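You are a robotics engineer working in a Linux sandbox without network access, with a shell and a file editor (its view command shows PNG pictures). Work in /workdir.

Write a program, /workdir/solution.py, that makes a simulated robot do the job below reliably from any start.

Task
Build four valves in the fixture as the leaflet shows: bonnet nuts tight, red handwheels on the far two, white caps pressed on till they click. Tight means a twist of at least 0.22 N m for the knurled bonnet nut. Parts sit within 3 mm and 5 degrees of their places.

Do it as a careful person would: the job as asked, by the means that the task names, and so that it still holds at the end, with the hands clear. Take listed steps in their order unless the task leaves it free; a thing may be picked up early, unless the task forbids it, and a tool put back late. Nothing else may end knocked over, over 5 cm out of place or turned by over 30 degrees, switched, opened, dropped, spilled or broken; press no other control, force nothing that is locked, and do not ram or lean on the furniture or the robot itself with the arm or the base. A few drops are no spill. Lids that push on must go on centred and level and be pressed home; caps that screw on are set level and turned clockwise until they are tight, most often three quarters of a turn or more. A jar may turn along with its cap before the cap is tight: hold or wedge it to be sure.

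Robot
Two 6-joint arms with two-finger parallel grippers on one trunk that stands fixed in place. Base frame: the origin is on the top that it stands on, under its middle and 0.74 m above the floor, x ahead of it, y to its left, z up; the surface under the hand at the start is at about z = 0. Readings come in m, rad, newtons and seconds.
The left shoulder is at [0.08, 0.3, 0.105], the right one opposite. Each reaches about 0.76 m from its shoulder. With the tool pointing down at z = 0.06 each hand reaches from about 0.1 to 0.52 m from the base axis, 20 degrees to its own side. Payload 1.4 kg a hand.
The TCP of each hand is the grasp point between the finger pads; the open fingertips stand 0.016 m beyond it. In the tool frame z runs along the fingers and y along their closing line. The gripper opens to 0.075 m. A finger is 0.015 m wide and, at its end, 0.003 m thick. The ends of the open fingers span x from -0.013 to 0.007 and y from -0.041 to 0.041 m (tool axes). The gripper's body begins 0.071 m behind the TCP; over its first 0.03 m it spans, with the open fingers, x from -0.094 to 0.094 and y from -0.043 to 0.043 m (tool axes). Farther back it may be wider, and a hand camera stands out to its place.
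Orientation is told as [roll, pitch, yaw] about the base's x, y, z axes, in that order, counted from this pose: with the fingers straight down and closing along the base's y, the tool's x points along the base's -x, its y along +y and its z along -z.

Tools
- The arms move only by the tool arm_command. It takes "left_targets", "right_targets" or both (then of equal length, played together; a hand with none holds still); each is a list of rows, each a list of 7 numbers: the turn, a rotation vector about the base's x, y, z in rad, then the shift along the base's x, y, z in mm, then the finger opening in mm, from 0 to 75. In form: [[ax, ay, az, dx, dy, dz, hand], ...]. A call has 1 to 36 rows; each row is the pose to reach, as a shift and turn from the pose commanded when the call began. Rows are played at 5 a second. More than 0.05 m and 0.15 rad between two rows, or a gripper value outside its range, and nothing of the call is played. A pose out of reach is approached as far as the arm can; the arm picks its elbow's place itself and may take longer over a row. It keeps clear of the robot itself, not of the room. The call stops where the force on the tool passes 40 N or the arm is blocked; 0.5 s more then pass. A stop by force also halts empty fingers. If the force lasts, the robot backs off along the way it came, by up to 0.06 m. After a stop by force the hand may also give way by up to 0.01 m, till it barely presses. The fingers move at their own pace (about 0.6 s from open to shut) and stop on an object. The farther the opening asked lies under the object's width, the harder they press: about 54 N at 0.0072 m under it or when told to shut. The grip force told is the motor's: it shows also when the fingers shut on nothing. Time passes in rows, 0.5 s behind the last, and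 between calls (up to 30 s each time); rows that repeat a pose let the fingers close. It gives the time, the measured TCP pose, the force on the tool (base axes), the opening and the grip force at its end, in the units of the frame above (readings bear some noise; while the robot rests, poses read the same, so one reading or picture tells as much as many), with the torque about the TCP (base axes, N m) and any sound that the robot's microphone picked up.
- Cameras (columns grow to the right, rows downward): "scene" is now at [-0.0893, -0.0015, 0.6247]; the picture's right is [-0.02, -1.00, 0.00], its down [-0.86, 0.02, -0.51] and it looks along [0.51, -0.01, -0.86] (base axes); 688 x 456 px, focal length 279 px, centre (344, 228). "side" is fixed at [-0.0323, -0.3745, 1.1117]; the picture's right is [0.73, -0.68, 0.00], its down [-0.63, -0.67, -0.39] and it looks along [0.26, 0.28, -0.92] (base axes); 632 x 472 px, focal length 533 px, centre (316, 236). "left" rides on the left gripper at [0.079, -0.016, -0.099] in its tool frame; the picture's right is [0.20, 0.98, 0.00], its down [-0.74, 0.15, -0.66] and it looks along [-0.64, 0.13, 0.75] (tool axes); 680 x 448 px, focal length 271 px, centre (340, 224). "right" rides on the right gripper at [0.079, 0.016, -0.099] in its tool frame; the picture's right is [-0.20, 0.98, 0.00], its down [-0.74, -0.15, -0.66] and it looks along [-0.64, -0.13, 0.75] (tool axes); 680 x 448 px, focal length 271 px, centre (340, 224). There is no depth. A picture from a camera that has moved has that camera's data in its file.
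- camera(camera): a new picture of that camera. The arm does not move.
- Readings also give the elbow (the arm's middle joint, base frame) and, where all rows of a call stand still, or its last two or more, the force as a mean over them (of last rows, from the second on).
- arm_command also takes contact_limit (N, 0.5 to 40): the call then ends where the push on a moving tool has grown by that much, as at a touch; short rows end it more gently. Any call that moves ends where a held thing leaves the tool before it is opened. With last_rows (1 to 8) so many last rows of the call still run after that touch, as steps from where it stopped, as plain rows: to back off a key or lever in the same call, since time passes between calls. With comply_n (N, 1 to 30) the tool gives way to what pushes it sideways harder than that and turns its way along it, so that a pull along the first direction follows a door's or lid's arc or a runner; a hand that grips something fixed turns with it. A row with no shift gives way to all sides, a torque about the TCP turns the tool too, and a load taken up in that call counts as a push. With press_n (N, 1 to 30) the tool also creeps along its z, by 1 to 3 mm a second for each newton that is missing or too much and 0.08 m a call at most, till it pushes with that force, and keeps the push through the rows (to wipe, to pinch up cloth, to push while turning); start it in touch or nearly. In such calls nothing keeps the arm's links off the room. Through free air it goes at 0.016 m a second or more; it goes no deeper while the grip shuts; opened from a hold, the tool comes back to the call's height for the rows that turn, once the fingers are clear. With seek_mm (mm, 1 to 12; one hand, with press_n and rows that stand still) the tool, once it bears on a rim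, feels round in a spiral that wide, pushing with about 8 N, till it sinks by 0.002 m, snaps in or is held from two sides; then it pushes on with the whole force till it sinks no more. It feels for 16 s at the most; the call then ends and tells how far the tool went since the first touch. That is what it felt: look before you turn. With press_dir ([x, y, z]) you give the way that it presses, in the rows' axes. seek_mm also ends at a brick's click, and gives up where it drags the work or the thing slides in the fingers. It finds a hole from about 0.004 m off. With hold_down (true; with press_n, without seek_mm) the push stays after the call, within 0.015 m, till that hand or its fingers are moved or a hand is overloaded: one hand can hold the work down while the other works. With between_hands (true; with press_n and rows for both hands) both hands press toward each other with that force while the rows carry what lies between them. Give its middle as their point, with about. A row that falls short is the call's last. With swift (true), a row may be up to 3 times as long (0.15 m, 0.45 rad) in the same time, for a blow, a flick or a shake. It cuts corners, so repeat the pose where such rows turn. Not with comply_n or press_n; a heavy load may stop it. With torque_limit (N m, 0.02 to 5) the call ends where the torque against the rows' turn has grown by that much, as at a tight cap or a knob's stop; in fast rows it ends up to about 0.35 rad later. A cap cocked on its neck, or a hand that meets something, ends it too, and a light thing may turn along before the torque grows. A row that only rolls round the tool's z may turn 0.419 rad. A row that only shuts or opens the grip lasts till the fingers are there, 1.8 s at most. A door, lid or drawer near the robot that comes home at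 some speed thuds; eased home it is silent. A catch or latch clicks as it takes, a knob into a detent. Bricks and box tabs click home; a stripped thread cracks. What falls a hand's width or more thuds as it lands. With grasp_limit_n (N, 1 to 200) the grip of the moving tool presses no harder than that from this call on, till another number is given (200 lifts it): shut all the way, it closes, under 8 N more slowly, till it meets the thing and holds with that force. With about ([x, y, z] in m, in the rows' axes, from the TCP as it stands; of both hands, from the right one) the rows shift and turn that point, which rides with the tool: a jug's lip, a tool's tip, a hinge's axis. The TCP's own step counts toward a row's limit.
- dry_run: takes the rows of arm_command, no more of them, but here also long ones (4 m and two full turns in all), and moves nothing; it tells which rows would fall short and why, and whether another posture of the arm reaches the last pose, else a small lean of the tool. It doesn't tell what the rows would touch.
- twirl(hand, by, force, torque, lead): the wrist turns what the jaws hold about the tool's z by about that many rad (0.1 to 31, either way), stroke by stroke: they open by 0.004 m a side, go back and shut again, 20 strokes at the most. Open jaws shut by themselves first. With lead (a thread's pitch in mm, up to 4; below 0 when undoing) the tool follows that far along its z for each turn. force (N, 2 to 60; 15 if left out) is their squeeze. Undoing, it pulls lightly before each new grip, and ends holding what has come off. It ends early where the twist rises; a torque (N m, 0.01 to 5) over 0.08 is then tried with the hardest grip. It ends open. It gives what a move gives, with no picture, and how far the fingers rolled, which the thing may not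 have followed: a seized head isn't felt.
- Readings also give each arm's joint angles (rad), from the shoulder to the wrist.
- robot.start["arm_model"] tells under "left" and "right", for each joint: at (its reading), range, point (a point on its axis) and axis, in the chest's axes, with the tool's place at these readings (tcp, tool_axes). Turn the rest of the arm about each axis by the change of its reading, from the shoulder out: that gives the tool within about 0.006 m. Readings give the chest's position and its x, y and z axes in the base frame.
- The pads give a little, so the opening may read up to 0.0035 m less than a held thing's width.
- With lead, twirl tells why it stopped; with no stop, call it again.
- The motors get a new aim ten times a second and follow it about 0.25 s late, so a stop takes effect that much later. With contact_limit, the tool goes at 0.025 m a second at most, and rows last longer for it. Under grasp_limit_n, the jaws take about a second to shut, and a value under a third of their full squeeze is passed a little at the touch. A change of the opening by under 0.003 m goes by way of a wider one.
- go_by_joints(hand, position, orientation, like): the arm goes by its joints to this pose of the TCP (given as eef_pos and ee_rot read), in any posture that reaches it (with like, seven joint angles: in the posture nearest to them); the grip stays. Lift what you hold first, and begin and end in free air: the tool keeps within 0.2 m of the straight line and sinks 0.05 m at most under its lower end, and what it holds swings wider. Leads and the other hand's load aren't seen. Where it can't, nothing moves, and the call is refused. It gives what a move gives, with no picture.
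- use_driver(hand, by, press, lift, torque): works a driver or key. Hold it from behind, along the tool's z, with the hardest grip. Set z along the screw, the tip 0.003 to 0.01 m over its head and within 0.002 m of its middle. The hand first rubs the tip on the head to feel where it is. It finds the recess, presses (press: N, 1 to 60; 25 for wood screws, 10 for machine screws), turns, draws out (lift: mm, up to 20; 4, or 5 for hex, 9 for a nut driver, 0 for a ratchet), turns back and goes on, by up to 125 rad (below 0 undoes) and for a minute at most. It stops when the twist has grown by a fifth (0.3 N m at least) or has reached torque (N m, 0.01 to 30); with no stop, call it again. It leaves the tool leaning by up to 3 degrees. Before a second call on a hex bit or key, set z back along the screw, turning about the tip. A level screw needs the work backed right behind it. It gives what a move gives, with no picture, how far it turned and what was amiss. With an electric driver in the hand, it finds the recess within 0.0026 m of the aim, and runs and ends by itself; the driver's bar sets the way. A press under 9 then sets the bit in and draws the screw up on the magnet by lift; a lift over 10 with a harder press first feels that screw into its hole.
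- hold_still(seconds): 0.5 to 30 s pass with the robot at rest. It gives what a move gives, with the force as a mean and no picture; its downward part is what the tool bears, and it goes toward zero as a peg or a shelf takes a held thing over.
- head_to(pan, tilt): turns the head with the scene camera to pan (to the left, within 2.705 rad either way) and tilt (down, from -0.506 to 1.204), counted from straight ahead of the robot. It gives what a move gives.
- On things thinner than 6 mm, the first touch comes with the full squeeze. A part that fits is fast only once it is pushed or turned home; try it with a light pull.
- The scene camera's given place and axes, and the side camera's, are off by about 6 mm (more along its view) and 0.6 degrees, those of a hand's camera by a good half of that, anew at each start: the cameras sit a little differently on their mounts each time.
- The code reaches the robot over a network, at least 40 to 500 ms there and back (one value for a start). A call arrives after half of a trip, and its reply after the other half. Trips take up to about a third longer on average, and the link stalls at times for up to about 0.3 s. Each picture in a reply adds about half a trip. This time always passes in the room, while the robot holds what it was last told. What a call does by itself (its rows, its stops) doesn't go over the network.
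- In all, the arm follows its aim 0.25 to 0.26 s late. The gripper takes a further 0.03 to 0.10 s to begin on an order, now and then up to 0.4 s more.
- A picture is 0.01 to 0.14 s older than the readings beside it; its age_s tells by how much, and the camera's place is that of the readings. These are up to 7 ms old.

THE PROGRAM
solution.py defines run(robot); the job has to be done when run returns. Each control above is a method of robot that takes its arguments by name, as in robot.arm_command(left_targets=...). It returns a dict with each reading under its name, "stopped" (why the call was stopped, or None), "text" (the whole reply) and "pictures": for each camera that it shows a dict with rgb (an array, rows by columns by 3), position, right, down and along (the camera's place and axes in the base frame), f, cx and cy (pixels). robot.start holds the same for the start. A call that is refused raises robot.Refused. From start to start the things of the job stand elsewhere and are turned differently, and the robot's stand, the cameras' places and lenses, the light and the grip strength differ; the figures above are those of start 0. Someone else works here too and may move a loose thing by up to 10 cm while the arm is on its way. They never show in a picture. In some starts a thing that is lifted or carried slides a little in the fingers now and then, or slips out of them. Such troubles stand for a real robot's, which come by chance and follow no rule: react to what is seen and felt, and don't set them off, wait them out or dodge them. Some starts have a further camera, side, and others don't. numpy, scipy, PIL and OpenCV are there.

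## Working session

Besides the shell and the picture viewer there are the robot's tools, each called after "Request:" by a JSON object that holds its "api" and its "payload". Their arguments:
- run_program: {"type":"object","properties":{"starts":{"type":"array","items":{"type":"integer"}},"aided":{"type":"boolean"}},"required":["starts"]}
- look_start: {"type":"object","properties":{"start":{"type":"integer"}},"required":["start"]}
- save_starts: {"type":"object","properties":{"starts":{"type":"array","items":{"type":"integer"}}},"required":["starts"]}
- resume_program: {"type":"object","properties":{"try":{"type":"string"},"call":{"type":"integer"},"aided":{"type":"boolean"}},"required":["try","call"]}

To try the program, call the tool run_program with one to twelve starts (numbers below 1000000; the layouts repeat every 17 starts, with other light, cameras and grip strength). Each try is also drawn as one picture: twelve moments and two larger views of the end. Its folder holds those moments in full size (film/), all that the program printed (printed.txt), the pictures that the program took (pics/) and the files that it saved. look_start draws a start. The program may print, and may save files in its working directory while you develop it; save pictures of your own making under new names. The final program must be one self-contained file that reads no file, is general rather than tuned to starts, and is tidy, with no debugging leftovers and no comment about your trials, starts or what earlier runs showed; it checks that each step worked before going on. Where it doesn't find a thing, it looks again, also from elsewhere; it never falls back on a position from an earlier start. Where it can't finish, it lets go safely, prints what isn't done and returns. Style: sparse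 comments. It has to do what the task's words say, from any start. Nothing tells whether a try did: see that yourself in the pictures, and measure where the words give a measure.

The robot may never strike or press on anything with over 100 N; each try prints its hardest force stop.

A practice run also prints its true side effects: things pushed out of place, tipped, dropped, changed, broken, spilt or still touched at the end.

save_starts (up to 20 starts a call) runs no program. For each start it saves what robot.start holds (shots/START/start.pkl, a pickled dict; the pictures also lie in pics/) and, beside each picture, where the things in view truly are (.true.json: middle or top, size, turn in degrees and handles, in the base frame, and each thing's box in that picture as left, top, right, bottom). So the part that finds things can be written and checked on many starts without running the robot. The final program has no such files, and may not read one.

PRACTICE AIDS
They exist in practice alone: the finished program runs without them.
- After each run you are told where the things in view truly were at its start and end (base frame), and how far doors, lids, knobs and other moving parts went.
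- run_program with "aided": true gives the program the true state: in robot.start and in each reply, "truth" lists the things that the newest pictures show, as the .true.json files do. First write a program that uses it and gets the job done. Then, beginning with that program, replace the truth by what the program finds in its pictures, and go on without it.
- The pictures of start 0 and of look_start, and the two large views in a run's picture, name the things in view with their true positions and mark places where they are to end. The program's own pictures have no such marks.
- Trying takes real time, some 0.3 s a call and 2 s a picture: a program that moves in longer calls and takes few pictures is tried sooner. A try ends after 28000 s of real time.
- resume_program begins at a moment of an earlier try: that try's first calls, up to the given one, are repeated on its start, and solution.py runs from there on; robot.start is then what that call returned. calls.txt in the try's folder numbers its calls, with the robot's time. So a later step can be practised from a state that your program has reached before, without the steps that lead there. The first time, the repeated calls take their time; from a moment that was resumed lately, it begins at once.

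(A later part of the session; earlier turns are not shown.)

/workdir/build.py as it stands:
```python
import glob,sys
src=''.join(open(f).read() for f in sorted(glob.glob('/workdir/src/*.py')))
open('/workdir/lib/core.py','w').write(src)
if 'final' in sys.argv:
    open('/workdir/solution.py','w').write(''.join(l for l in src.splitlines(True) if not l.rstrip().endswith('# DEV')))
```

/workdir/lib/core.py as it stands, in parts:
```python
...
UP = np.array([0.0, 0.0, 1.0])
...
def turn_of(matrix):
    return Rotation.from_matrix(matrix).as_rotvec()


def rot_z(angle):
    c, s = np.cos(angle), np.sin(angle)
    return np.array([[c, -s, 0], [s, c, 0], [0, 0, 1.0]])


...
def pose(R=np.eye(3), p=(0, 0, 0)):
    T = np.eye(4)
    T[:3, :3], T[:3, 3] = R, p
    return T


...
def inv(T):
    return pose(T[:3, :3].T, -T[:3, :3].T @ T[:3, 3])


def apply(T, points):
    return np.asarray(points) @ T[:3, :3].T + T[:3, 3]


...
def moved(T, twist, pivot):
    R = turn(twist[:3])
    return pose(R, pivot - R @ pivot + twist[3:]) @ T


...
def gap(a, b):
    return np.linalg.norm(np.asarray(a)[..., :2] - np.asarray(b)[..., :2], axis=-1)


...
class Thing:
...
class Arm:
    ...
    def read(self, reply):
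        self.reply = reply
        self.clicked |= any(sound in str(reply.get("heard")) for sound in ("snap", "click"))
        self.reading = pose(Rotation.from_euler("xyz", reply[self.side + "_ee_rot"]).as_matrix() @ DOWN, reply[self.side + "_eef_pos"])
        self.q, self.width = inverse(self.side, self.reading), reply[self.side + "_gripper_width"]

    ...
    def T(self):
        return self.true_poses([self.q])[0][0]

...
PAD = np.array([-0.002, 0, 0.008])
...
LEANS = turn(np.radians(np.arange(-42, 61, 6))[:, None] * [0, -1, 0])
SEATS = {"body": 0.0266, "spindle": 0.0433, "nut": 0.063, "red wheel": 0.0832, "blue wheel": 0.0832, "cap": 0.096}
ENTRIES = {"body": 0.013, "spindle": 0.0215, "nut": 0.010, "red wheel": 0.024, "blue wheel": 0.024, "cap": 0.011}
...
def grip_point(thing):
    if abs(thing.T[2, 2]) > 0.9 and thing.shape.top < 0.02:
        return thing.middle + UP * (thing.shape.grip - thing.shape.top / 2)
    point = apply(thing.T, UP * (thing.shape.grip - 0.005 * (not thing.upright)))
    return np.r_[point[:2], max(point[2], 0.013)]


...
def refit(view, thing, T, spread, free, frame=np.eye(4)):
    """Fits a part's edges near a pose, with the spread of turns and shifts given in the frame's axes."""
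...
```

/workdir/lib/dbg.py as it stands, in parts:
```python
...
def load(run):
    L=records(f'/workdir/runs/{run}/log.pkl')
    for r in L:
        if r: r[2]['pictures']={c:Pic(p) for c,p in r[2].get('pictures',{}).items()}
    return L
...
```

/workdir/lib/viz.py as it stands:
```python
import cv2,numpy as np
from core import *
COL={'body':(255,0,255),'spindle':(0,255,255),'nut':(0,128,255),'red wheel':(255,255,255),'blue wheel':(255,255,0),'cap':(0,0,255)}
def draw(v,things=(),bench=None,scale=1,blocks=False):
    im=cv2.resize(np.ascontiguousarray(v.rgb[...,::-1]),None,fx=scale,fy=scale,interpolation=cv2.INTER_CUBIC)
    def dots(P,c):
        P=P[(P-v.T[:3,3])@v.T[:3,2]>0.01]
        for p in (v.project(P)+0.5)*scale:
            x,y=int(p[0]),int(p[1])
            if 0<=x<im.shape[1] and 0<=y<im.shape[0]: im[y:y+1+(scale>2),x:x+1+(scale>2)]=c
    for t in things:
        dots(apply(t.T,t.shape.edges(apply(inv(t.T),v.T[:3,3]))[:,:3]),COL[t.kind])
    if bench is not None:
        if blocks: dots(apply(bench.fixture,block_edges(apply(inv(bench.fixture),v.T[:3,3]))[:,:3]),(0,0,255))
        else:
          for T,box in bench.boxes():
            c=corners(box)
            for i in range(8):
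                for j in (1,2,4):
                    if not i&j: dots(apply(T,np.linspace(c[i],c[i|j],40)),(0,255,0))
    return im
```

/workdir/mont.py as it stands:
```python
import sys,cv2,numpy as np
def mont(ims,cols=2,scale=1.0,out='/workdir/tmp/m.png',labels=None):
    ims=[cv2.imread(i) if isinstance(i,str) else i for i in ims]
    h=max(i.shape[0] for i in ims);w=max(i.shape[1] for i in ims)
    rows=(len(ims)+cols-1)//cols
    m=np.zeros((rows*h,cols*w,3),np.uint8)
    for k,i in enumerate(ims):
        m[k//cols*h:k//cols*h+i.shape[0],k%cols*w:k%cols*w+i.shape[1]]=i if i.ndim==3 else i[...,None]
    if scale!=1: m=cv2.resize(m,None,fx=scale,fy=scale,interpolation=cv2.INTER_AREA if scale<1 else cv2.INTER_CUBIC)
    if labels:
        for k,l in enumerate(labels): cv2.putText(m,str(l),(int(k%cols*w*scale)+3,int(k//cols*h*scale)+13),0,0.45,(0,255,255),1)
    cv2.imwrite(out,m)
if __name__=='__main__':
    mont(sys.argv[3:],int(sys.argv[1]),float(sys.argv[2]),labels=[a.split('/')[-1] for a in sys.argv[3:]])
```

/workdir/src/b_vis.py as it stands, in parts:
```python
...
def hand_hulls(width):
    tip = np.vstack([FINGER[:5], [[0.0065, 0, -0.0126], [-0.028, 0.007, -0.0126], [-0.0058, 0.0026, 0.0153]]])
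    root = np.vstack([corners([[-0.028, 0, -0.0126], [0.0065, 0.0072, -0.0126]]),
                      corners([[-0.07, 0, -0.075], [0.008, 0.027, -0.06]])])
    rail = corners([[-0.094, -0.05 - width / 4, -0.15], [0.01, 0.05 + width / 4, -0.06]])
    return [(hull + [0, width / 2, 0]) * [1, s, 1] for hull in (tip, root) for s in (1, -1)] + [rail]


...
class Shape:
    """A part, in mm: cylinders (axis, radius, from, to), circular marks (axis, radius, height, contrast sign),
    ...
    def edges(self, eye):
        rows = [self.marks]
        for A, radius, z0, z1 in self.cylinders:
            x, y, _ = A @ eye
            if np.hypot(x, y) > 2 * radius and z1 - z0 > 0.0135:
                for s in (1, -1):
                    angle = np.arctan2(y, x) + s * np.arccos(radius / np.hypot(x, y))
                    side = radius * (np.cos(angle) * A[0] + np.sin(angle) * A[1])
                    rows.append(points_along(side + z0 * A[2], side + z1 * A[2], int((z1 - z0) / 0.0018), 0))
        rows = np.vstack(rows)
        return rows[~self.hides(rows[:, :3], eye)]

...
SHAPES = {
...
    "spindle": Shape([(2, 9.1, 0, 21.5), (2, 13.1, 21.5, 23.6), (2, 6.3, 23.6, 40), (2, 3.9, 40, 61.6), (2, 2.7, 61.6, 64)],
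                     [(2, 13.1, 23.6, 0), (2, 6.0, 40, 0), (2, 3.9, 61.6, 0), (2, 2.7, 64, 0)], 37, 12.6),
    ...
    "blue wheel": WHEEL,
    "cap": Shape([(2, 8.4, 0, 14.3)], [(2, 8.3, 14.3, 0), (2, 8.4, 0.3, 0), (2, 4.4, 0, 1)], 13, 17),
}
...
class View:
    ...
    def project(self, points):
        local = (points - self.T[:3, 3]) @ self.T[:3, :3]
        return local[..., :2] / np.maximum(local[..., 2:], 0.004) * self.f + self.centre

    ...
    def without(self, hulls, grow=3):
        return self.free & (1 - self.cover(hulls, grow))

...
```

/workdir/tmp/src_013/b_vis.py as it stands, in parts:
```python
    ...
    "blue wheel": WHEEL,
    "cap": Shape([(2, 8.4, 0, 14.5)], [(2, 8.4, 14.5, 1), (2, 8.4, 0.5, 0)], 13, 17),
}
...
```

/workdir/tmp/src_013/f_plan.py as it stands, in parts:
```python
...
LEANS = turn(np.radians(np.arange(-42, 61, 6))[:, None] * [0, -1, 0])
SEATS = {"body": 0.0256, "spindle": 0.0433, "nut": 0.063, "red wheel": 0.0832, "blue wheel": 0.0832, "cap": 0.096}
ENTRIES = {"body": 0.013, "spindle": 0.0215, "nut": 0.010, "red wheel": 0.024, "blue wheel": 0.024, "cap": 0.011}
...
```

View /workdir/tmp/m.png

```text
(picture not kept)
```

```bash
cd /workdir; cp -r src tmp/src_013; python3 - <<'E'
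import re
p='src/b_vis.py'; s=open(p).read()
old=s[s.index('    "body": Shape('):s.index('    "spindle": Shape(')]
new='''    "body": Shape([(1, 10.55, -24, 24), (1, 11.5, -38.1, -24), (1, 11.5, 24, 38.1), (0, 10.55, -22.5, 0), (0, 11.5, -36.8, -22.5),
                   (2, 13.9, 0, 37.4), (2, 12.8, 37.4, 38.6), (2, 6, -12.4, 0)],
                  [(1, 6.7, -38.1, 0), (1, 6.7, 38.1, 0), (0, 6.7, -36.8, 0)] + [(2, 10.2, 38.6, -1)] * 2, 34, 28),
'''
s=s.replace(old,new)
s=s.replace('"cap": Shape([(2, 8.4, 0, 14.5)], [(2, 8.4, 14.5, 1), (2, 8.4, 0.5, 0)], 13, 17)','"cap": Shape([(2, 8.4, 0, 14.3)], [(2, 8.3, 14.3, 0), (2, 8.4, 0.3, 0), (2, 4.4, 0, 1)], 13, 17)')
open(p,'w').write(s)
p='src/f_plan.py'; s=open(p).read()
s=s.replace('"body": 0.0256','"body": 0.0266')
open(p,'w').write(s)
E
python3 build.py
cat > tmp/h4.py <<'E'
# slide detection: firm share vs best alternative, for true holds and artificial slides
import sys; sys.path[:0]=['/workdir/lib','/workdir']
from dbg import *
from core import *
rng=np.random.default_rng(0)
def view_of(d):
    v=View(d['pic']); v.T=d['mount']; v.free=v.without(hand_hulls(d['width']),2); return v
out=[]
for run,last in (('013_start1',9999),('013_start2',720),('013_start4',1440),('013_start5',1185),('007_start6',9999)):
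    D=pickle.load(open(f'tmp/H_{run}.pkl','rb')); prev=None; seen=set()
    for d in D:
        if d['n']>last: break
        if d['tag']=='close': close=d
        if d['tag']=='held':
            v=view_of(d); v.T=d['T']; tool=d['T']@inv(d['mount'])
            th=Thing(d['kind'],d['P'])
            vc=view_of(close); vc.T=close['T']
            P,sc=max((refit(vc,th,close['P']@pose(rot_z(a)),[0.005,0.005,0.05,0.003,0.003,0.0015],vc.free) for a in ((0,-.08,.08,-.16,.16) if d['kind']=='body' else (0,))),key=lambda f:f[1])
            th.T=P
            centred = pose(p=-tool[:3, 1] * apply(inv(tool), grip_point(th))[1]) @ P
            P,s=max((refit(v,th,centred@pose(rot_z(a)),[0.01,0.01,0.04,0.0015,0.0015,0.0007],v.free) for a in ((0,-.08,.08) if d['kind']=='body' else (0,))),key=lambda f:f[1])
            prev=inv(tool)@P,sc,s
        if d['tag']=='hold' and prev:
            key=(d['kind'],tuple(close['P'][:2,3].round(2)))
            if key not in seen: out.append((d,*prev))
            seen.add(key); prev=None
pickle.dump(out,open('tmp/holds.pkl','wb'))
for kind in SHAPES:
  for d,G,sc,s in out:
    if d['kind']!=kind: continue
    v=view_of(d); th=Thing(kind,G)
    def check(T):
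        best=refit(v,th,T,[0.005,0.01,0.01,0.0005,0.0004,0.0005],v.free); firm=best[1]
        alt=max((refit(v,th,moved(T,np.r_[0,sw,0,0,0,0],PAD),[0.01,0.06,0.03,0.003,0.0004,0.004],v.free) for sw in (0,-0.12,0.12,-0.25,0.25)),key=lambda f:f[1])
        e=lambda T:'(%5.1f %5.1f %5.1f)'%((T-G)[0,3]*1000,(T-G)[2,3]*1000,np.degrees(turn_of(T[:3,:3]@G[:3,:3].T)[1]))
        return f'{firm:.2f} {alt[1]:.2f} {e(alt[0])}'
    print(d['run'][-1],d['n'],kind,f'{sc:.2f} {s:.2f} |',check(G),'| 3mm',check(pose(p=[0,0,-0.003])@G),'| 8deg',check(moved(G,np.r_[0,0.14,0,0,0,0],PAD)))
E
python3 tmp/h4.py
```

```text
1 83 body 0.69 0.71 | 0.69 0.78 (  0.8  -3.0  -1.7) | 3mm 0.70 0.77 (  0.8  -3.0  -1.7) | 8deg 0.49 0.75 ( -0.0  -1.0  -3.0)
1 102 body 0.71 0.73 | 0.80 0.81 ( -0.1   0.1  -0.0) | 3mm 0.77 0.81 ( -0.1   0.1   0.0) | 8deg 0.46 0.82 ( -0.1   0.2   0.1)
2 83 body 0.74 0.76 | 0.81 0.80 ( -0.0   0.3   0.3) | 3mm 0.69 0.80 (  0.0   0.3   0.4) | 8deg 0.41 0.80 ( -0.0   0.5   0.4)
2 104 body 0.77 0.83 | 0.69 0.71 ( -0.3   1.8   1.0) | 3mm 0.61 0.73 ( -0.3   1.8   0.9) | 8deg 0.40 0.75 ( -0.3   1.9   1.1)
2 127 body 0.78 0.83 | 0.90 0.89 (  0.1  -0.2  -0.2) | 3mm 0.81 0.89 (  0.1  -0.2  -0.2) | 8deg 0.42 0.89 (  0.1  -0.2  -0.2)
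2 145 body 0.69 0.71 | 0.65 0.67 ( -0.3   0.3  -0.1) | 3mm 0.55 0.65 ( -0.3   0.3  -0.2) | 8deg 0.37 0.68 ( -0.3   0.3  -0.2)
4 85 body 0.63 0.54 | 0.60 0.61 (  0.5   0.4   3.2) | 3mm 0.55 0.61 (  0.6   0.4   3.3) | 8deg 0.39 0.64 (  0.5   0.4   3.1)
4 124 body 0.69 0.74 | 0.76 0.79 ( -0.1   0.5   0.7) | 3mm 0.62 0.79 ( -0.1   0.5   0.7) | 8deg 0.40 0.77 ( -0.1   0.5   0.6)
4 252 body 0.67 0.73 | 0.67 0.65 ( -1.2   3.3   2.0) | 3mm 0.63 0.66 ( -1.1   3.2   2.0) | 8deg 0.31 0.69 ( -1.7   3.8   1.9)
4 278 body 0.52 0.59 | 0.55 0.59 (  0.4  -1.9  -0.6) | 3mm 0.60 0.61 (  0.5  -1.9  -0.5) | 8deg 0.34 0.59 (  0.7  -2.2  -0.5)
5 83 body 0.73 0.73 | 0.68 0.69 ( -0.3   2.4   1.7) | 3mm 0.76 0.69 ( -0.2   2.3   1.7) | 8deg 0.40 0.69 ( -0.3   2.4   1.7)
5 114 body 0.65 0.62 | 0.70 0.75 (  0.6  -1.4   1.5) | 3mm 0.65 0.73 (  0.6  -1.4   1.5) | 8deg 0.33 0.74 (  0.6  -1.2   1.6)
5 254 body 0.75 0.76 | 0.63 0.65 ( -1.6   3.6   1.1) | 3mm 0.61 0.64 ( -1.6   3.6   1.1) | 8deg 0.41 0.65 ( -1.7   3.7   1.1)
5 274 body 0.63 0.70 | 0.76 0.74 (  0.1   0.5   1.1) | 3mm 0.56 0.74 (  0.2   0.5   1.1) | 8deg 0.49 0.74 (  0.2   0.5   1.0)
5 295 body 0.75 0.66 | 0.63 0.69 ( -0.4   1.1  -1.8) | 3mm 0.58 0.69 ( -0.3   1.2  -1.4) | 8deg 0.39 0.69 ( -0.3   1.1  -1.6)
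6 83 body 0.74 0.85 | 0.47 0.74 ( -1.0   1.4  -0.9) | 3mm 0.51 0.56 (  2.2   0.4   2.7) | 8deg 0.41 0.56 (  2.0   0.7   2.7)
6 104 body 0.76 0.76 | 0.86 0.86 ( -0.0  -1.0  -1.2) | 3mm 0.83 0.84 (  0.0  -1.0  -1.1) | 8deg 0.39 0.64 (  0.0   2.0   1.8)
6 127 body 0.55 0.73 | 0.60 0.79 (  2.1  -4.9  -1.5) | 3mm 0.69 0.78 (  2.1  -4.9  -1.6) | 8deg 0.37 0.78 (  2.1  -4.9  -1.5)
6 150 body 0.69 0.80 | 0.84 0.87 (  0.1   0.1   0.3) | 3mm 0.82 0.86 (  0.1   0.1   0.4) | 8deg 0.34 0.85 (  0.1   0.1   0.3)
2 167 spindle 0.89 0.95 | 0.82 0.89 (  0.4   0.9   1.7) | 3mm 0.76 0.89 (  0.3   0.8   1.4) | 8deg 0.48 0.89 (  0.4   1.1   1.9)
2 191 spindle 0.91 0.92 | 0.92 0.94 (  0.2   0.8   1.1) | 3mm 0.83 0.95 (  0.1   0.7   0.9) | 8deg 0.66 0.95 (  0.0   0.5   0.5)
2 211 spindle 0.92 0.88 | 0.83 0.82 ( -0.2  -0.5  -1.0) | 3mm 0.72 0.84 ( -0.3  -0.8  -1.4) | 8deg 0.52 0.85 (  0.4   0.9   1.5)
2 231 spindle 0.91 0.95 | 0.88 0.86 ( -0.1   0.4   0.1) | 3mm 0.70 0.88 ( -0.1   0.3  -0.0) | 8deg 0.41 0.73 (  1.7   0.2   2.3)
4 301 spindle 0.87 0.87 | 0.91 0.87 ( -0.3  -0.4  -0.9) | 3mm 0.67 0.89 (  0.4   0.2   0.7) | 8deg 0.52 0.89 ( -0.3  -0.4  -1.0)
4 323 spindle 0.84 0.85 | 0.75 0.75 ( -1.3   3.2  -1.8) | 3mm 0.59 0.71 ( -1.4   2.8  -2.4) | 8deg 0.45 0.80 (  1.0   1.7   3.8)
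4 347 spindle 0.86 0.77 | 0.78 0.90 ( -0.1   0.4   0.4) | 3mm 0.65 0.83 ( -0.1   0.2   0.1) | 8deg 0.50 0.88 ( -0.0   0.5   0.7)
4 367 spindle 0.77 0.82 | 0.82 0.87 ( -0.6  -0.7  -2.0) | 3mm 0.57 0.86 (  0.2   0.7   1.1) | 8deg 0.50 0.83 ( -0.2  -0.0  -0.5)
5 317 spindle 0.83 0.77 | 0.79 0.79 (  0.8   2.1   3.5) | 3mm 0.62 0.79 (  0.7   1.8   3.0) | 8deg 0.54 0.80 (  0.9   2.1   3.8)
5 337 spindle 0.82 0.76 | 0.76 0.80 (  0.1   0.2   0.4) | 3mm 0.69 0.78 (  0.5   1.2   2.1) | 8deg 0.66 0.77 (  0.7   2.3   3.7)
5 361 spindle 0.87 0.85 | 0.85 0.84 ( -0.9   0.2  -1.1) | 3mm 0.44 0.82 ( -1.0  -0.4  -1.8) | 8deg 0.61 0.86 ( -0.9   0.1  -1.3)
6 174 spindle 0.94 0.91 | 0.83 0.89 (  0.3   1.3   2.0) | 3mm 0.67 0.84 (  0.2   1.0   1.3) | 8deg 0.45 0.89 ( -0.1   0.6   0.7)
6 202 spindle 0.90 0.84 | 0.86 0.91 (  0.4   0.9   1.6) | 3mm 0.75 0.91 (  0.4   0.6   1.4) | 8deg 0.76 0.91 (  0.4   1.0   1.8)
6 226 spindle 0.94 0.81 | 0.81 0.85 (  0.3   1.3   2.0) | 3mm 0.68 0.87 (  0.3   1.0   1.6) | 8deg 0.42 0.85 (  0.4   1.4   2.2)
6 246 spindle 0.86 0.89 | 0.82 0.86 (  0.4   1.5   2.3) | 3mm 0.71 0.85 ( -0.1   0.5   0.5) | 8deg 0.64 0.85 (  0.0   0.9   1.0)
2 251 nut 0.66 0.70 | 0.69 0.78 ( -0.8   0.9   1.1) | 3mm 0.55 0.73 (  1.6   1.0   6.7) | 8deg 0.70 0.73 (  2.3  -2.6   1.3)
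2 348 nut 0.74 0.71 | 0.84 0.84 (  0.5  -0.6   0.3) | 3mm 0.85 0.84 (  0.8  -0.9   0.4) | 8deg 0.61 0.84 (  0.6  -0.7   0.3)
2 419 nut 0.74 0.79 | 0.72 0.74 (  2.0  -2.0   2.1) | 3mm 0.64 0.74 (  2.1  -2.1   2.1) | 8deg 0.49 0.75 (  2.0  -2.1   2.1)
2 495 nut 0.77 0.73 | 0.74 0.83 (  2.0  -2.5   0.7) | 3mm 0.77 0.84 (  2.1  -2.6   0.8) | 8deg 0.33 0.84 (  1.7  -2.2   0.5)
4 394 nut 0.79 0.87 | 0.68 0.75 (  1.6  -1.7   0.4) | 3mm 0.67 0.77 (  2.0  -2.2   0.8) | 8deg 0.48 0.78 (  1.9  -2.0   0.9)
4 509 nut 0.62 0.56 | 0.61 0.65 ( -1.8   2.3  -1.2) | 3mm 0.40 0.65 ( -1.9   2.3  -1.3) | 8deg 0.51 0.66 ( -2.2   2.6  -1.5)
4 618 nut 0.55 0.65 | 0.65 0.67 ( -0.6   1.2   1.0) | 3mm 0.57 0.66 ( -0.1   0.6   1.0) | 8deg 0.33 0.67 ( -0.5   1.2   1.0)
4 696 nut 0.81 0.91 | 0.76 0.76 ( -0.1   0.4   1.2) | 3mm 0.63 0.77 (  0.4  -0.2   1.4) | 8deg 0.60 0.73 ( -0.1   0.4   1.2)
4 713 nut 0.73 0.68 | 0.69 0.73 ( -0.5   0.7   2.6) | 3mm 0.61 0.70 ( -0.0   0.2   3.0) | 8deg 0.56 0.79 ( -1.2   1.1   1.7)
4 1212 nut 0.69 0.65 | 0.68 0.76 (  1.0   0.1   5.2) | 3mm 0.59 0.75 (  1.5  -0.5   5.4) | 8deg 0.67 0.74 (  1.3  -0.3   5.5)
5 826 nut 0.78 0.89 | 0.62 0.65 (  0.6  -0.0  -1.1) | 3mm 0.56 0.68 (  0.4   0.1  -1.5) | 8deg 0.51 0.73 (  0.6  -0.6   1.7)
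5 898 nut 0.57 0.60 | 0.62 0.66 (  0.4  -0.3   3.3) | 3mm 0.40 0.68 ( -1.2   2.0  -0.5) | 8deg 0.53 0.67 ( -1.4   2.2  -0.6)
5 990 nut 0.77 0.82 | 0.80 0.80 (  1.6  -1.6   1.9) | 3mm 0.63 0.80 (  1.4  -1.5   1.6) | 8deg 0.70 0.80 (  1.2  -1.3   1.6)
2 582 red wheel 0.88 0.88 | 0.90 0.94 ( -0.7   0.8  -1.0) | 3mm 0.86 0.94 ( -0.6   0.7  -0.9) | 8deg 0.42 0.93 ( -0.6   0.7  -0.8)
2 601 red wheel 0.87 0.92 | 0.88 0.88 ( -0.1   0.2  -0.1) | 3mm 0.81 0.88 ( -0.1   0.2  -0.1) | 8deg 0.37 0.88 ( -0.1   0.1  -0.0)
4 1281 red wheel 0.88 0.84 | 0.86 0.88 (  0.1  -0.0  -0.1) | 3mm 0.83 0.86 (  0.2  -0.1  -0.1) | 8deg 0.33 0.85 (  0.5  -0.4   0.4)
5 1057 red wheel 0.91 0.89 | 0.84 0.87 ( -0.1   0.2   0.1) | 3mm 0.78 0.86 ( -0.3   0.4  -0.2) | 8deg 0.39 0.85 ( -0.4   0.5  -0.2)
2 623 blue wheel 0.88 0.88 | 0.83 0.89 ( -0.4   0.4  -0.9) | 3mm 0.80 0.88 (  0.0  -0.1  -0.2) | 8deg 0.31 0.87 ( -0.1   0.1  -0.3)
2 644 blue wheel 0.92 0.86 | 0.88 0.91 ( -0.2   0.2  -0.4) | 3mm 0.84 0.89 ( -0.2   0.2  -0.4) | 8deg 0.38 0.88 (  0.2  -0.3   0.2)
4 1306 blue wheel 0.84 0.87 | 0.84 0.88 ( -0.8   0.9  -0.9) | 3mm 0.77 0.89 ( -0.4   0.4  -0.4) | 8deg 0.37 0.88 ( -0.4   0.5  -0.5)
4 1327 blue wheel 0.93 0.99 | 0.89 0.91 ( -0.2   0.3  -0.3) | 3mm 0.87 0.91 ( -0.0   0.1  -0.1) | 8deg 0.33 0.90 ( -0.0   0.1  -0.2)
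4 1344 blue wheel 0.88 0.81 | 0.88 0.88 (  0.2  -0.2   0.5) | 3mm 0.75 0.88 ( -0.2   0.3  -0.0) | 8deg 0.33 0.88 ( -0.1   0.2   0.2)
5 1076 blue wheel 0.94 0.93 | 0.94 0.92 ( -0.1   0.1  -0.1) | 3mm 0.88 0.93 ( -0.3   0.3  -0.4) | 8deg 0.32 0.93 (  0.2  -0.2   0.3)
5 1098 blue wheel 0.91 0.84 | 0.83 0.87 ( -0.3   0.4  -0.4) | 3mm 0.81 0.88 ( -0.2   0.2  -0.3) | 8deg 0.38 0.86 ( -0.3   0.3  -0.3)
2 666 cap 0.75 0.17 | 0.25 0.86 ( -1.0   4.2  10.1) | 3mm 0.22 0.82 ( -0.7   3.8  10.4) | 8deg 0.56 0.86 ( -0.9   4.2  10.2)
2 688 cap 0.79 0.22 | 0.40 0.48 ( -2.5   3.1  -1.8) | 3mm 0.28 0.52 ( -2.2   2.7  -1.6) | 8deg 0.19 0.56 ( -0.6   0.7   8.7)
2 710 cap 0.90 0.81 | 0.69 0.80 (  0.5  -0.3  16.7) | 3mm 0.43 0.80 (  0.6  -0.5  16.6) | 8deg 0.42 0.92 (  2.1  -2.2  20.8)
4 1365 cap 0.81 0.38 | 0.24 0.81 ( -0.7   3.2   9.4) | 3mm 0.05 0.77 (  0.2   2.6  12.8) | 8deg 0.31 0.81 ( -0.7   3.3   9.7)
4 1388 cap 0.79 0.54 | 0.29 0.49 ( -3.4   1.5 -13.5) | 3mm 0.02 0.45 ( -3.0   1.1 -13.2) | 8deg 0.14 0.45 (  3.3  -2.4  19.0)
4 1411 cap 0.81 0.28 | 0.23 0.74 (  0.2   2.7  12.3) | 3mm 0.08 0.67 (  0.7   2.1  12.5) | 8deg 0.31 0.77 (  0.4   2.5  12.3)
4 1433 cap 0.75 0.65 | 0.23 0.83 (  1.0  -1.6  13.6) | 3mm 0.28 0.75 ( -0.4  -0.1   8.9) | 8deg 0.34 0.83 (  1.5  -2.1  14.0)
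5 1136 cap 0.75 0.53 | 0.41 0.75 ( -0.3   1.5  16.3) | 3mm 0.18 0.56 ( -2.2   3.2   9.4) | 8deg 0.30 0.69 ( -2.4   3.6   9.8)
5 1158 cap 0.76 0.73 | 0.46 0.89 ( -1.5  -2.3 -14.0) | 3mm 0.56 0.85 ( -1.4  -2.5 -14.2) | 8deg 0.54 0.67 ( -0.5  -1.9  -0.3)
5 1180 cap 0.76 0.47 | 0.19 0.60 ( -0.5   1.2  14.5) | 3mm 0.26 0.45 ( -1.9  -0.7  -7.2) | 8deg 0.12 0.53 (  2.8  -2.9  22.3)
```

```bash
cd /workdir; cat > tmp/h5.py <<'E'
import sys; sys.path[:0]=['/workdir/lib','/workdir']
from dbg import *
from viz import *
from mont import mont
def view_of(d):
    v=View(d['pic']); v.T=d['mount']; v.free=v.without(hand_hulls(d['width']),2); v.T=d['T']; return v
ims=[];lab=[]
for run,a,b in (('013_start2',655,712),('013_start4',1354,1412),('013_start5',1125,1160)):
    D=[d for d in pickle.load(open(f'tmp/H_{run}.pkl','rb')) if d['tag'] in('close','held') and d['kind']=='cap' and a<=d['n']<=b]
    for d in D:
        v=view_of(d); th=Thing('cap',d['P'])
        P,s=refit(v,th,d['P'],[0.005,0.005,0.05,0.003,0.003,0.0015],v.free)
        print(d['n'],d['tag'],(P[:3,3]*1000).round(1),round(s,2),[t for t in d['truth'] if 'cap' in t['name'] and gap(t['centre'],P[:3,3])<0.03])
        c=(v.project(apply(P,UP*0.007))*5).astype(int)
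        ims.append(cv2.convertScaleAbs(draw(v,[Thing('cap',P)],scale=5)[c[1]-150:c[1]+150,c[0]-150:c[0]+150],alpha=1.5)); lab.append(f"{run[-1]} {d['n']} {d['tag']}")
mont(ims,4,1,labels=lab)
E
python3 tmp/h5.py
```

```text
660 close [164.3 221.    1.4] 0.75 [{'name': 'white spindle cap', 'centre': [0.178, 0.225, 0.007], 'size': [0.017, 0.017, 0.014], 'yaw': -69.0, 'tilt': 0, 'foot_top_z': [0.0, 0.015]}]
663 held [164.3 223.    1.5] 0.29 [{'name': 'white spindle cap', 'centre': [0.177, 0.225, 0.007], 'size': [0.017, 0.017, 0.014], 'yaw': -70.0, 'tilt': 1, 'foot_top_z': [0.0, 0.015]}]
682 close [285.2 202.1   0.9] 0.79 []
685 held [289.6 205.5  -0.5] 0.39 []
704 close [486.5 215.    0.9] 0.9 [{'name': 'white spindle cap', 'centre': [0.502, 0.219, 0.007], 'size': [0.017, 0.017, 0.014], 'yaw': -77.0, 'tilt': 0, 'foot_top_z': [0.0, 0.015]}]
707 held [486.9 213.2   0.1] 0.6 [{'name': 'white spindle cap', 'centre': [0.502, 0.218, 0.007], 'size': [0.017, 0.017, 0.014], 'yaw': -77.0, 'tilt': 0, 'foot_top_z': [0.0, 0.015]}]
1359 close [491.9 414.    2.2] 0.81 [{'name': 'white spindle cap', 'centre': [0.5, 0.414, 0.007], 'size': [0.017, 0.017, 0.014], 'yaw': 71.0, 'tilt': 0, 'foot_top_z': [0.0, 0.015]}]
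1362 held [494.1 412.    1.9] 0.39 [{'name': 'white spindle cap', 'centre': [0.5, 0.413, 0.007], 'size': [0.017, 0.017, 0.014], 'yaw': 71.0, 'tilt': 0, 'foot_top_z': [0.0, 0.015]}]
1382 close [281.5 426.4   1.7] 0.79 []
1385 held [281.7 425.2   1. ] 0.49 []
1405 close [293.  481.4   1.6] 0.81 [{'name': 'white spindle cap', 'centre': [0.302, 0.485, 0.007], 'size': [0.017, 0.017, 0.014], 'yaw': -20.0, 'tilt': 0, 'foot_top_z': [0.0, 0.015]}]
1408 held [295.5 482.7   1.4] 0.32 [{'name': 'white spindle cap', 'centre': [0.302, 0.485, 0.007], 'size': [0.017, 0.017, 0.014], 'yaw': -20.0, 'tilt': 0, 'foot_top_z': [0.0, 0.015]}]
1130 close [445.9 120.4   1.9] 0.75 [{'name': 'white spindle cap', 'centre': [0.441, 0.112, 0.007], 'size': [0.017, 0.017, 0.014], 'yaw': -101.0, 'tilt': 0, 'foot_top_z': [0.0, 0.015]}]
1133 held [445.3 119.4   1.8] 0.53 [{'name': 'white spindle cap', 'centre': [0.441, 0.111, 0.007], 'size': [0.017, 0.017, 0.014], 'yaw': -101.0, 'tilt': 1, 'foot_top_z': [0.0, 0.015]}]
1152 close [538.  242.4   2.6] 0.76 []
1155 held [539.3 242.2   1.7] 0.35 []
```

View /workdir/tmp/m.png

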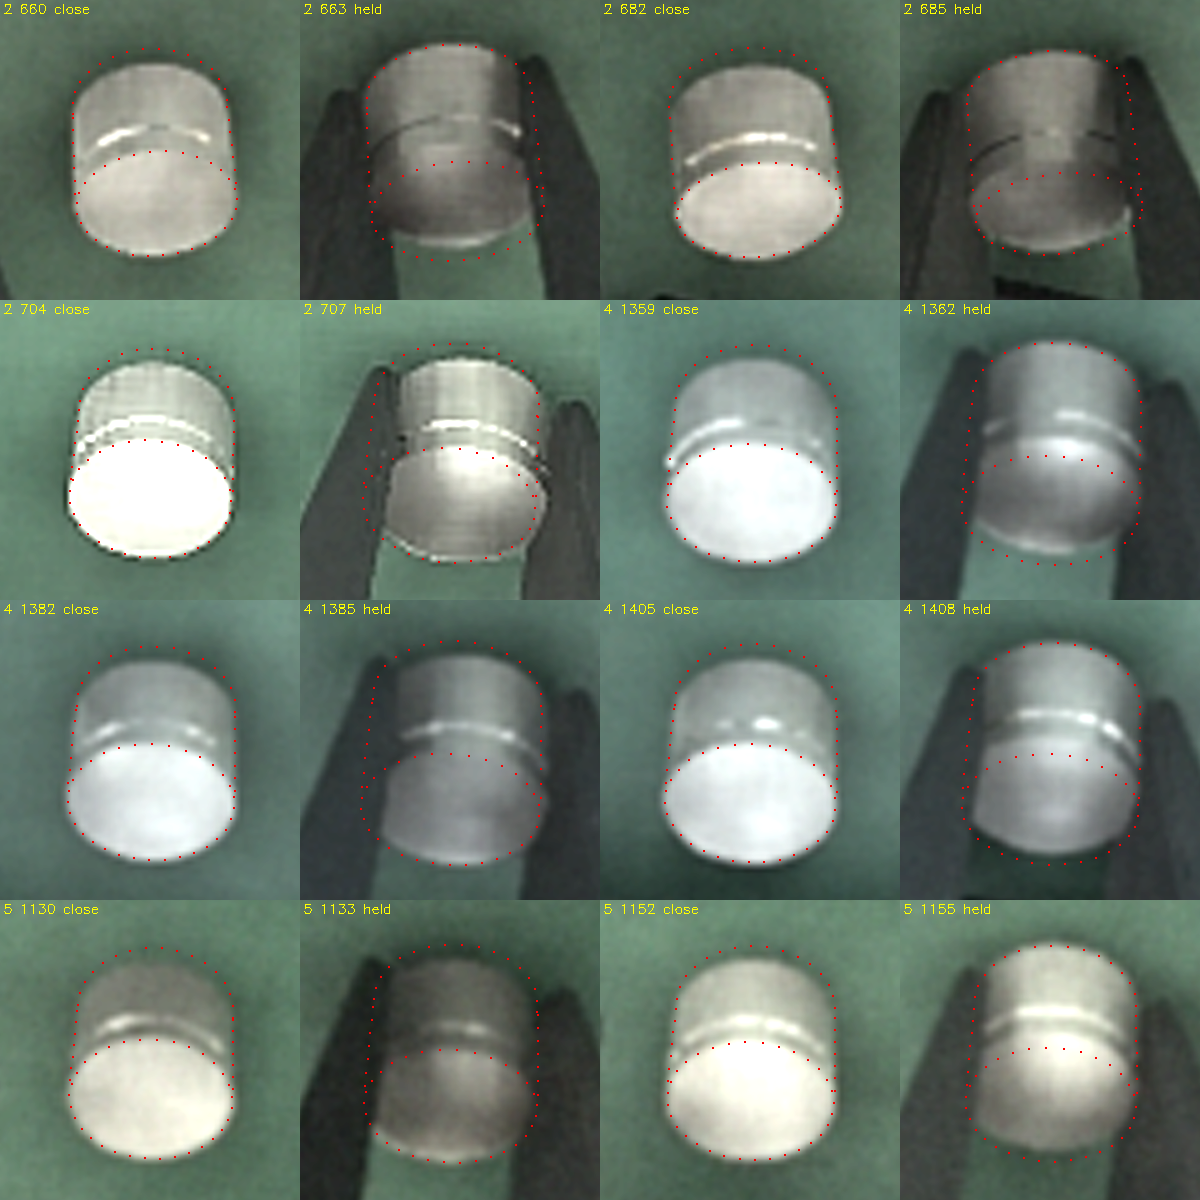

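```bash
cd /workdir; cat > tmp/h6.py <<'E'
import sys; sys.path[:0]=['/workdir/lib','/workdir']
from dbg import *
from viz import *
from mont import mont
def view_of(d):
    v=View(d['pic']); v.T=d['mount']; v.free=v.without(hand_hulls(d['width']),2); v.T=d['T']; return v
D=[]
for run,last in (('013_start1',9999),('013_start2',720),('013_start4',1440),('013_start5',1185),('007_start6',9999)):
    seen=set()
    for d in pickle.load(open(f'tmp/H_{run}.pkl','rb')):
        key=(d['tag'],d['kind'],tuple((d['P'][:2,3]*50).round()))
        if d['n']<=last and d['tag'] in('close','held') and key not in seen: D.append(d); seen.add(key)
pickle.dump(D,open('tmp/closes.pkl','wb'))
for kind in SHAPES:
    r=[]
    for d in D:
        if d['kind']==kind and d['tag']=='close':
            v=view_of(d); P,s=refit(v,Thing(kind,d['P']),d['P'],[0.005,0.005,0.05,0.003,0.003,0.005],v.free)
            r.append(((P[2,3]+SHAPES[kind].foot)*1000,s))
    r=np.array(r); print(kind,len(r),'z',r[:,0].round(1),'mean',r.mean(0).round(2))
V=[(view_of(d),d) for d in D if d['kind']=='cap']
for rt,zt,rs,zb in itertools.product((8.1,8.4),(13,13.4,13.8),(8.4,),(0.6,1.0)):
    th=Thing('cap',np.eye(4)); th.shape=Shape([(2,rs,0,zt+0.6)],[(2,rt,zt,0),(2,rs,zb,0)],13,17); th.shape.cylinders[0]=(*th.shape.cylinders[0][:2],zt/1000-0.0136,zt/1000)
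    r=np.array([(lambda f:(f[0][2,3]*1000,f[1]))(refit(v,th,d['P'],[0.005,0.005,0.05,0.003,0.003,0.003],v.free)) for v,d in V])
    print(rt,zt,rs,zb,'close',r[::2].mean(0).round(2),'held',r[1::2].mean(0).round(2))
E
python3 tmp/h6.py
```

```text
body 19 z [-0.6  0.8  0.5  0.2  0.9 -2.9 -5.3 -0.7  0.6  1.5 -1.1 -4.1 -0.6 -1.7 -1.6  1.  -1.3 -6.7 -4.9] mean [-1.36  0.65]
spindle 15 z [ 0.3  0.7  0.   0.6  2.   1.1  1.1 -0.3 -0.7  0.2  1.1  0.4 -0.   0.2 -0.6] mean [0.41 0.88]
nut 12 z [ 0.6 -1.  -0.6 -0.8  0.   1.8  1.9  0.5  1.6  0.4  1.5 -0.9] mean [0.42 0.71]
red wheel 4 z [0.8 0.8 0.8 0.2] mean [0.65 0.89]
blue wheel 7 z [0.9 0.7 1.  1.7 0.6 1.2 0.7] mean [0.98 0.9 ]
cap 10 z [1.5 1.  1.1 2.3 1.8 2.  1.8 2.1 3.  2.4] mean [1.89 0.78]
8.1 13 8.4 0.6 close [2.45 0.75] held [1.8  0.59]
8.1 13 8.4 1.0 close [3.03 0.79] held [2.35 0.63]
8.1 13.4 8.4 0.6 close [1.74 0.73] held [0.97 0.57]
8.1 13.4 8.4 1.0 close [2.09 0.75] held [1.33 0.6 ]
8.1 13.8 8.4 0.6 close [1.33 0.69] held [0.04 0.61]
8.1 13.8 8.4 1.0 close [1.4  0.72] held [0.63 0.56]
8.4 13 8.4 0.6 close [1.71 0.96] held [1.42 0.74]
8.4 13 8.4 1.0 close [2.06 0.97] held [1.88 0.84]
8.4 13.4 8.4 0.6 close [1.41 0.82] held [0.55 0.62]
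8.4 13.4 8.4 1.0 close [1.34 0.95] held [1.07 0.78]
8.4 13.8 8.4 0.6 close [1.53 0.77] held [-0.27  0.59]
8.4 13.8 8.4 1.0 close [1.09 0.82] held [0.17 0.67]
```

```bash
cd /workdir; python3 - <<'E'
p='src/b_vis.py'; s=open(p).read()
s=s.replace('"cap": Shape([(2, 8.4, 0, 14.3)], [(2, 8.3, 14.3, 0), (2, 8.4, 0.3, 0), (2, 4.4, 0, 1)], 13, 17)','"cap": Shape([(2, 7.5, 0, 1), (2, 8.5, 1, 13.2), (2, 3, 13.2, 14.4)], [(2, 8.5, 13.2, 0), (2, 8.5, 1, 0), (2, 4.2, 0, 1)], 13, 17)')
s=s.replace('if np.hypot(x, y) > 2 * radius and z1 - z0 > 0.0135:','if np.hypot(x, y) > 2 * radius and z1 - z0 > 0.012 and radius < 0.02 and (z1 or A[2, 2] == 0):')
open(p,'w').write(s)
E
python3 build.py
cat > tmp/h5.py <<'E'
import sys; sys.path[:0]=['/workdir/lib','/workdir']
from dbg import *
from viz import *
from mont import mont
def view_of(d):
    v=View(d['pic']); v.T=d['mount']; v.free=v.without(hand_hulls(d['width']),2); v.T=d['T']; return v
ims=[];lab=[]; kind=sys.argv[1]; sc=int(sys.argv[2]); h=int(sys.argv[3])
for d in [d for d in pickle.load(open('tmp/closes.pkl','rb')) if d['kind']==kind and d['tag']==sys.argv[4]][:9]:
        v=view_of(d); th=Thing(kind,d['P'])
        P,s=refit(v,th,d['P'],[0.005,0.005,0.05,0.003,0.003,0.0015],v.free)
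        c=(v.project(apply(P,th.shape.middle))*sc).astype(int)
        ims.append(cv2.convertScaleAbs(draw(v,[Thing(kind,P)],scale=sc)[c[1]-h:c[1]+h,c[0]-h:c[0]+h],alpha=1.3)); lab.append(f"{d['run'][-1]} {d['n']} {d['tag']} {s:.2f} z{P[2,3]*1000:.1f}")
mont(ims,3,1,labels=lab)
E
python3 tmp/h5.py nut 4 190 held
```

```text
(no output)
```

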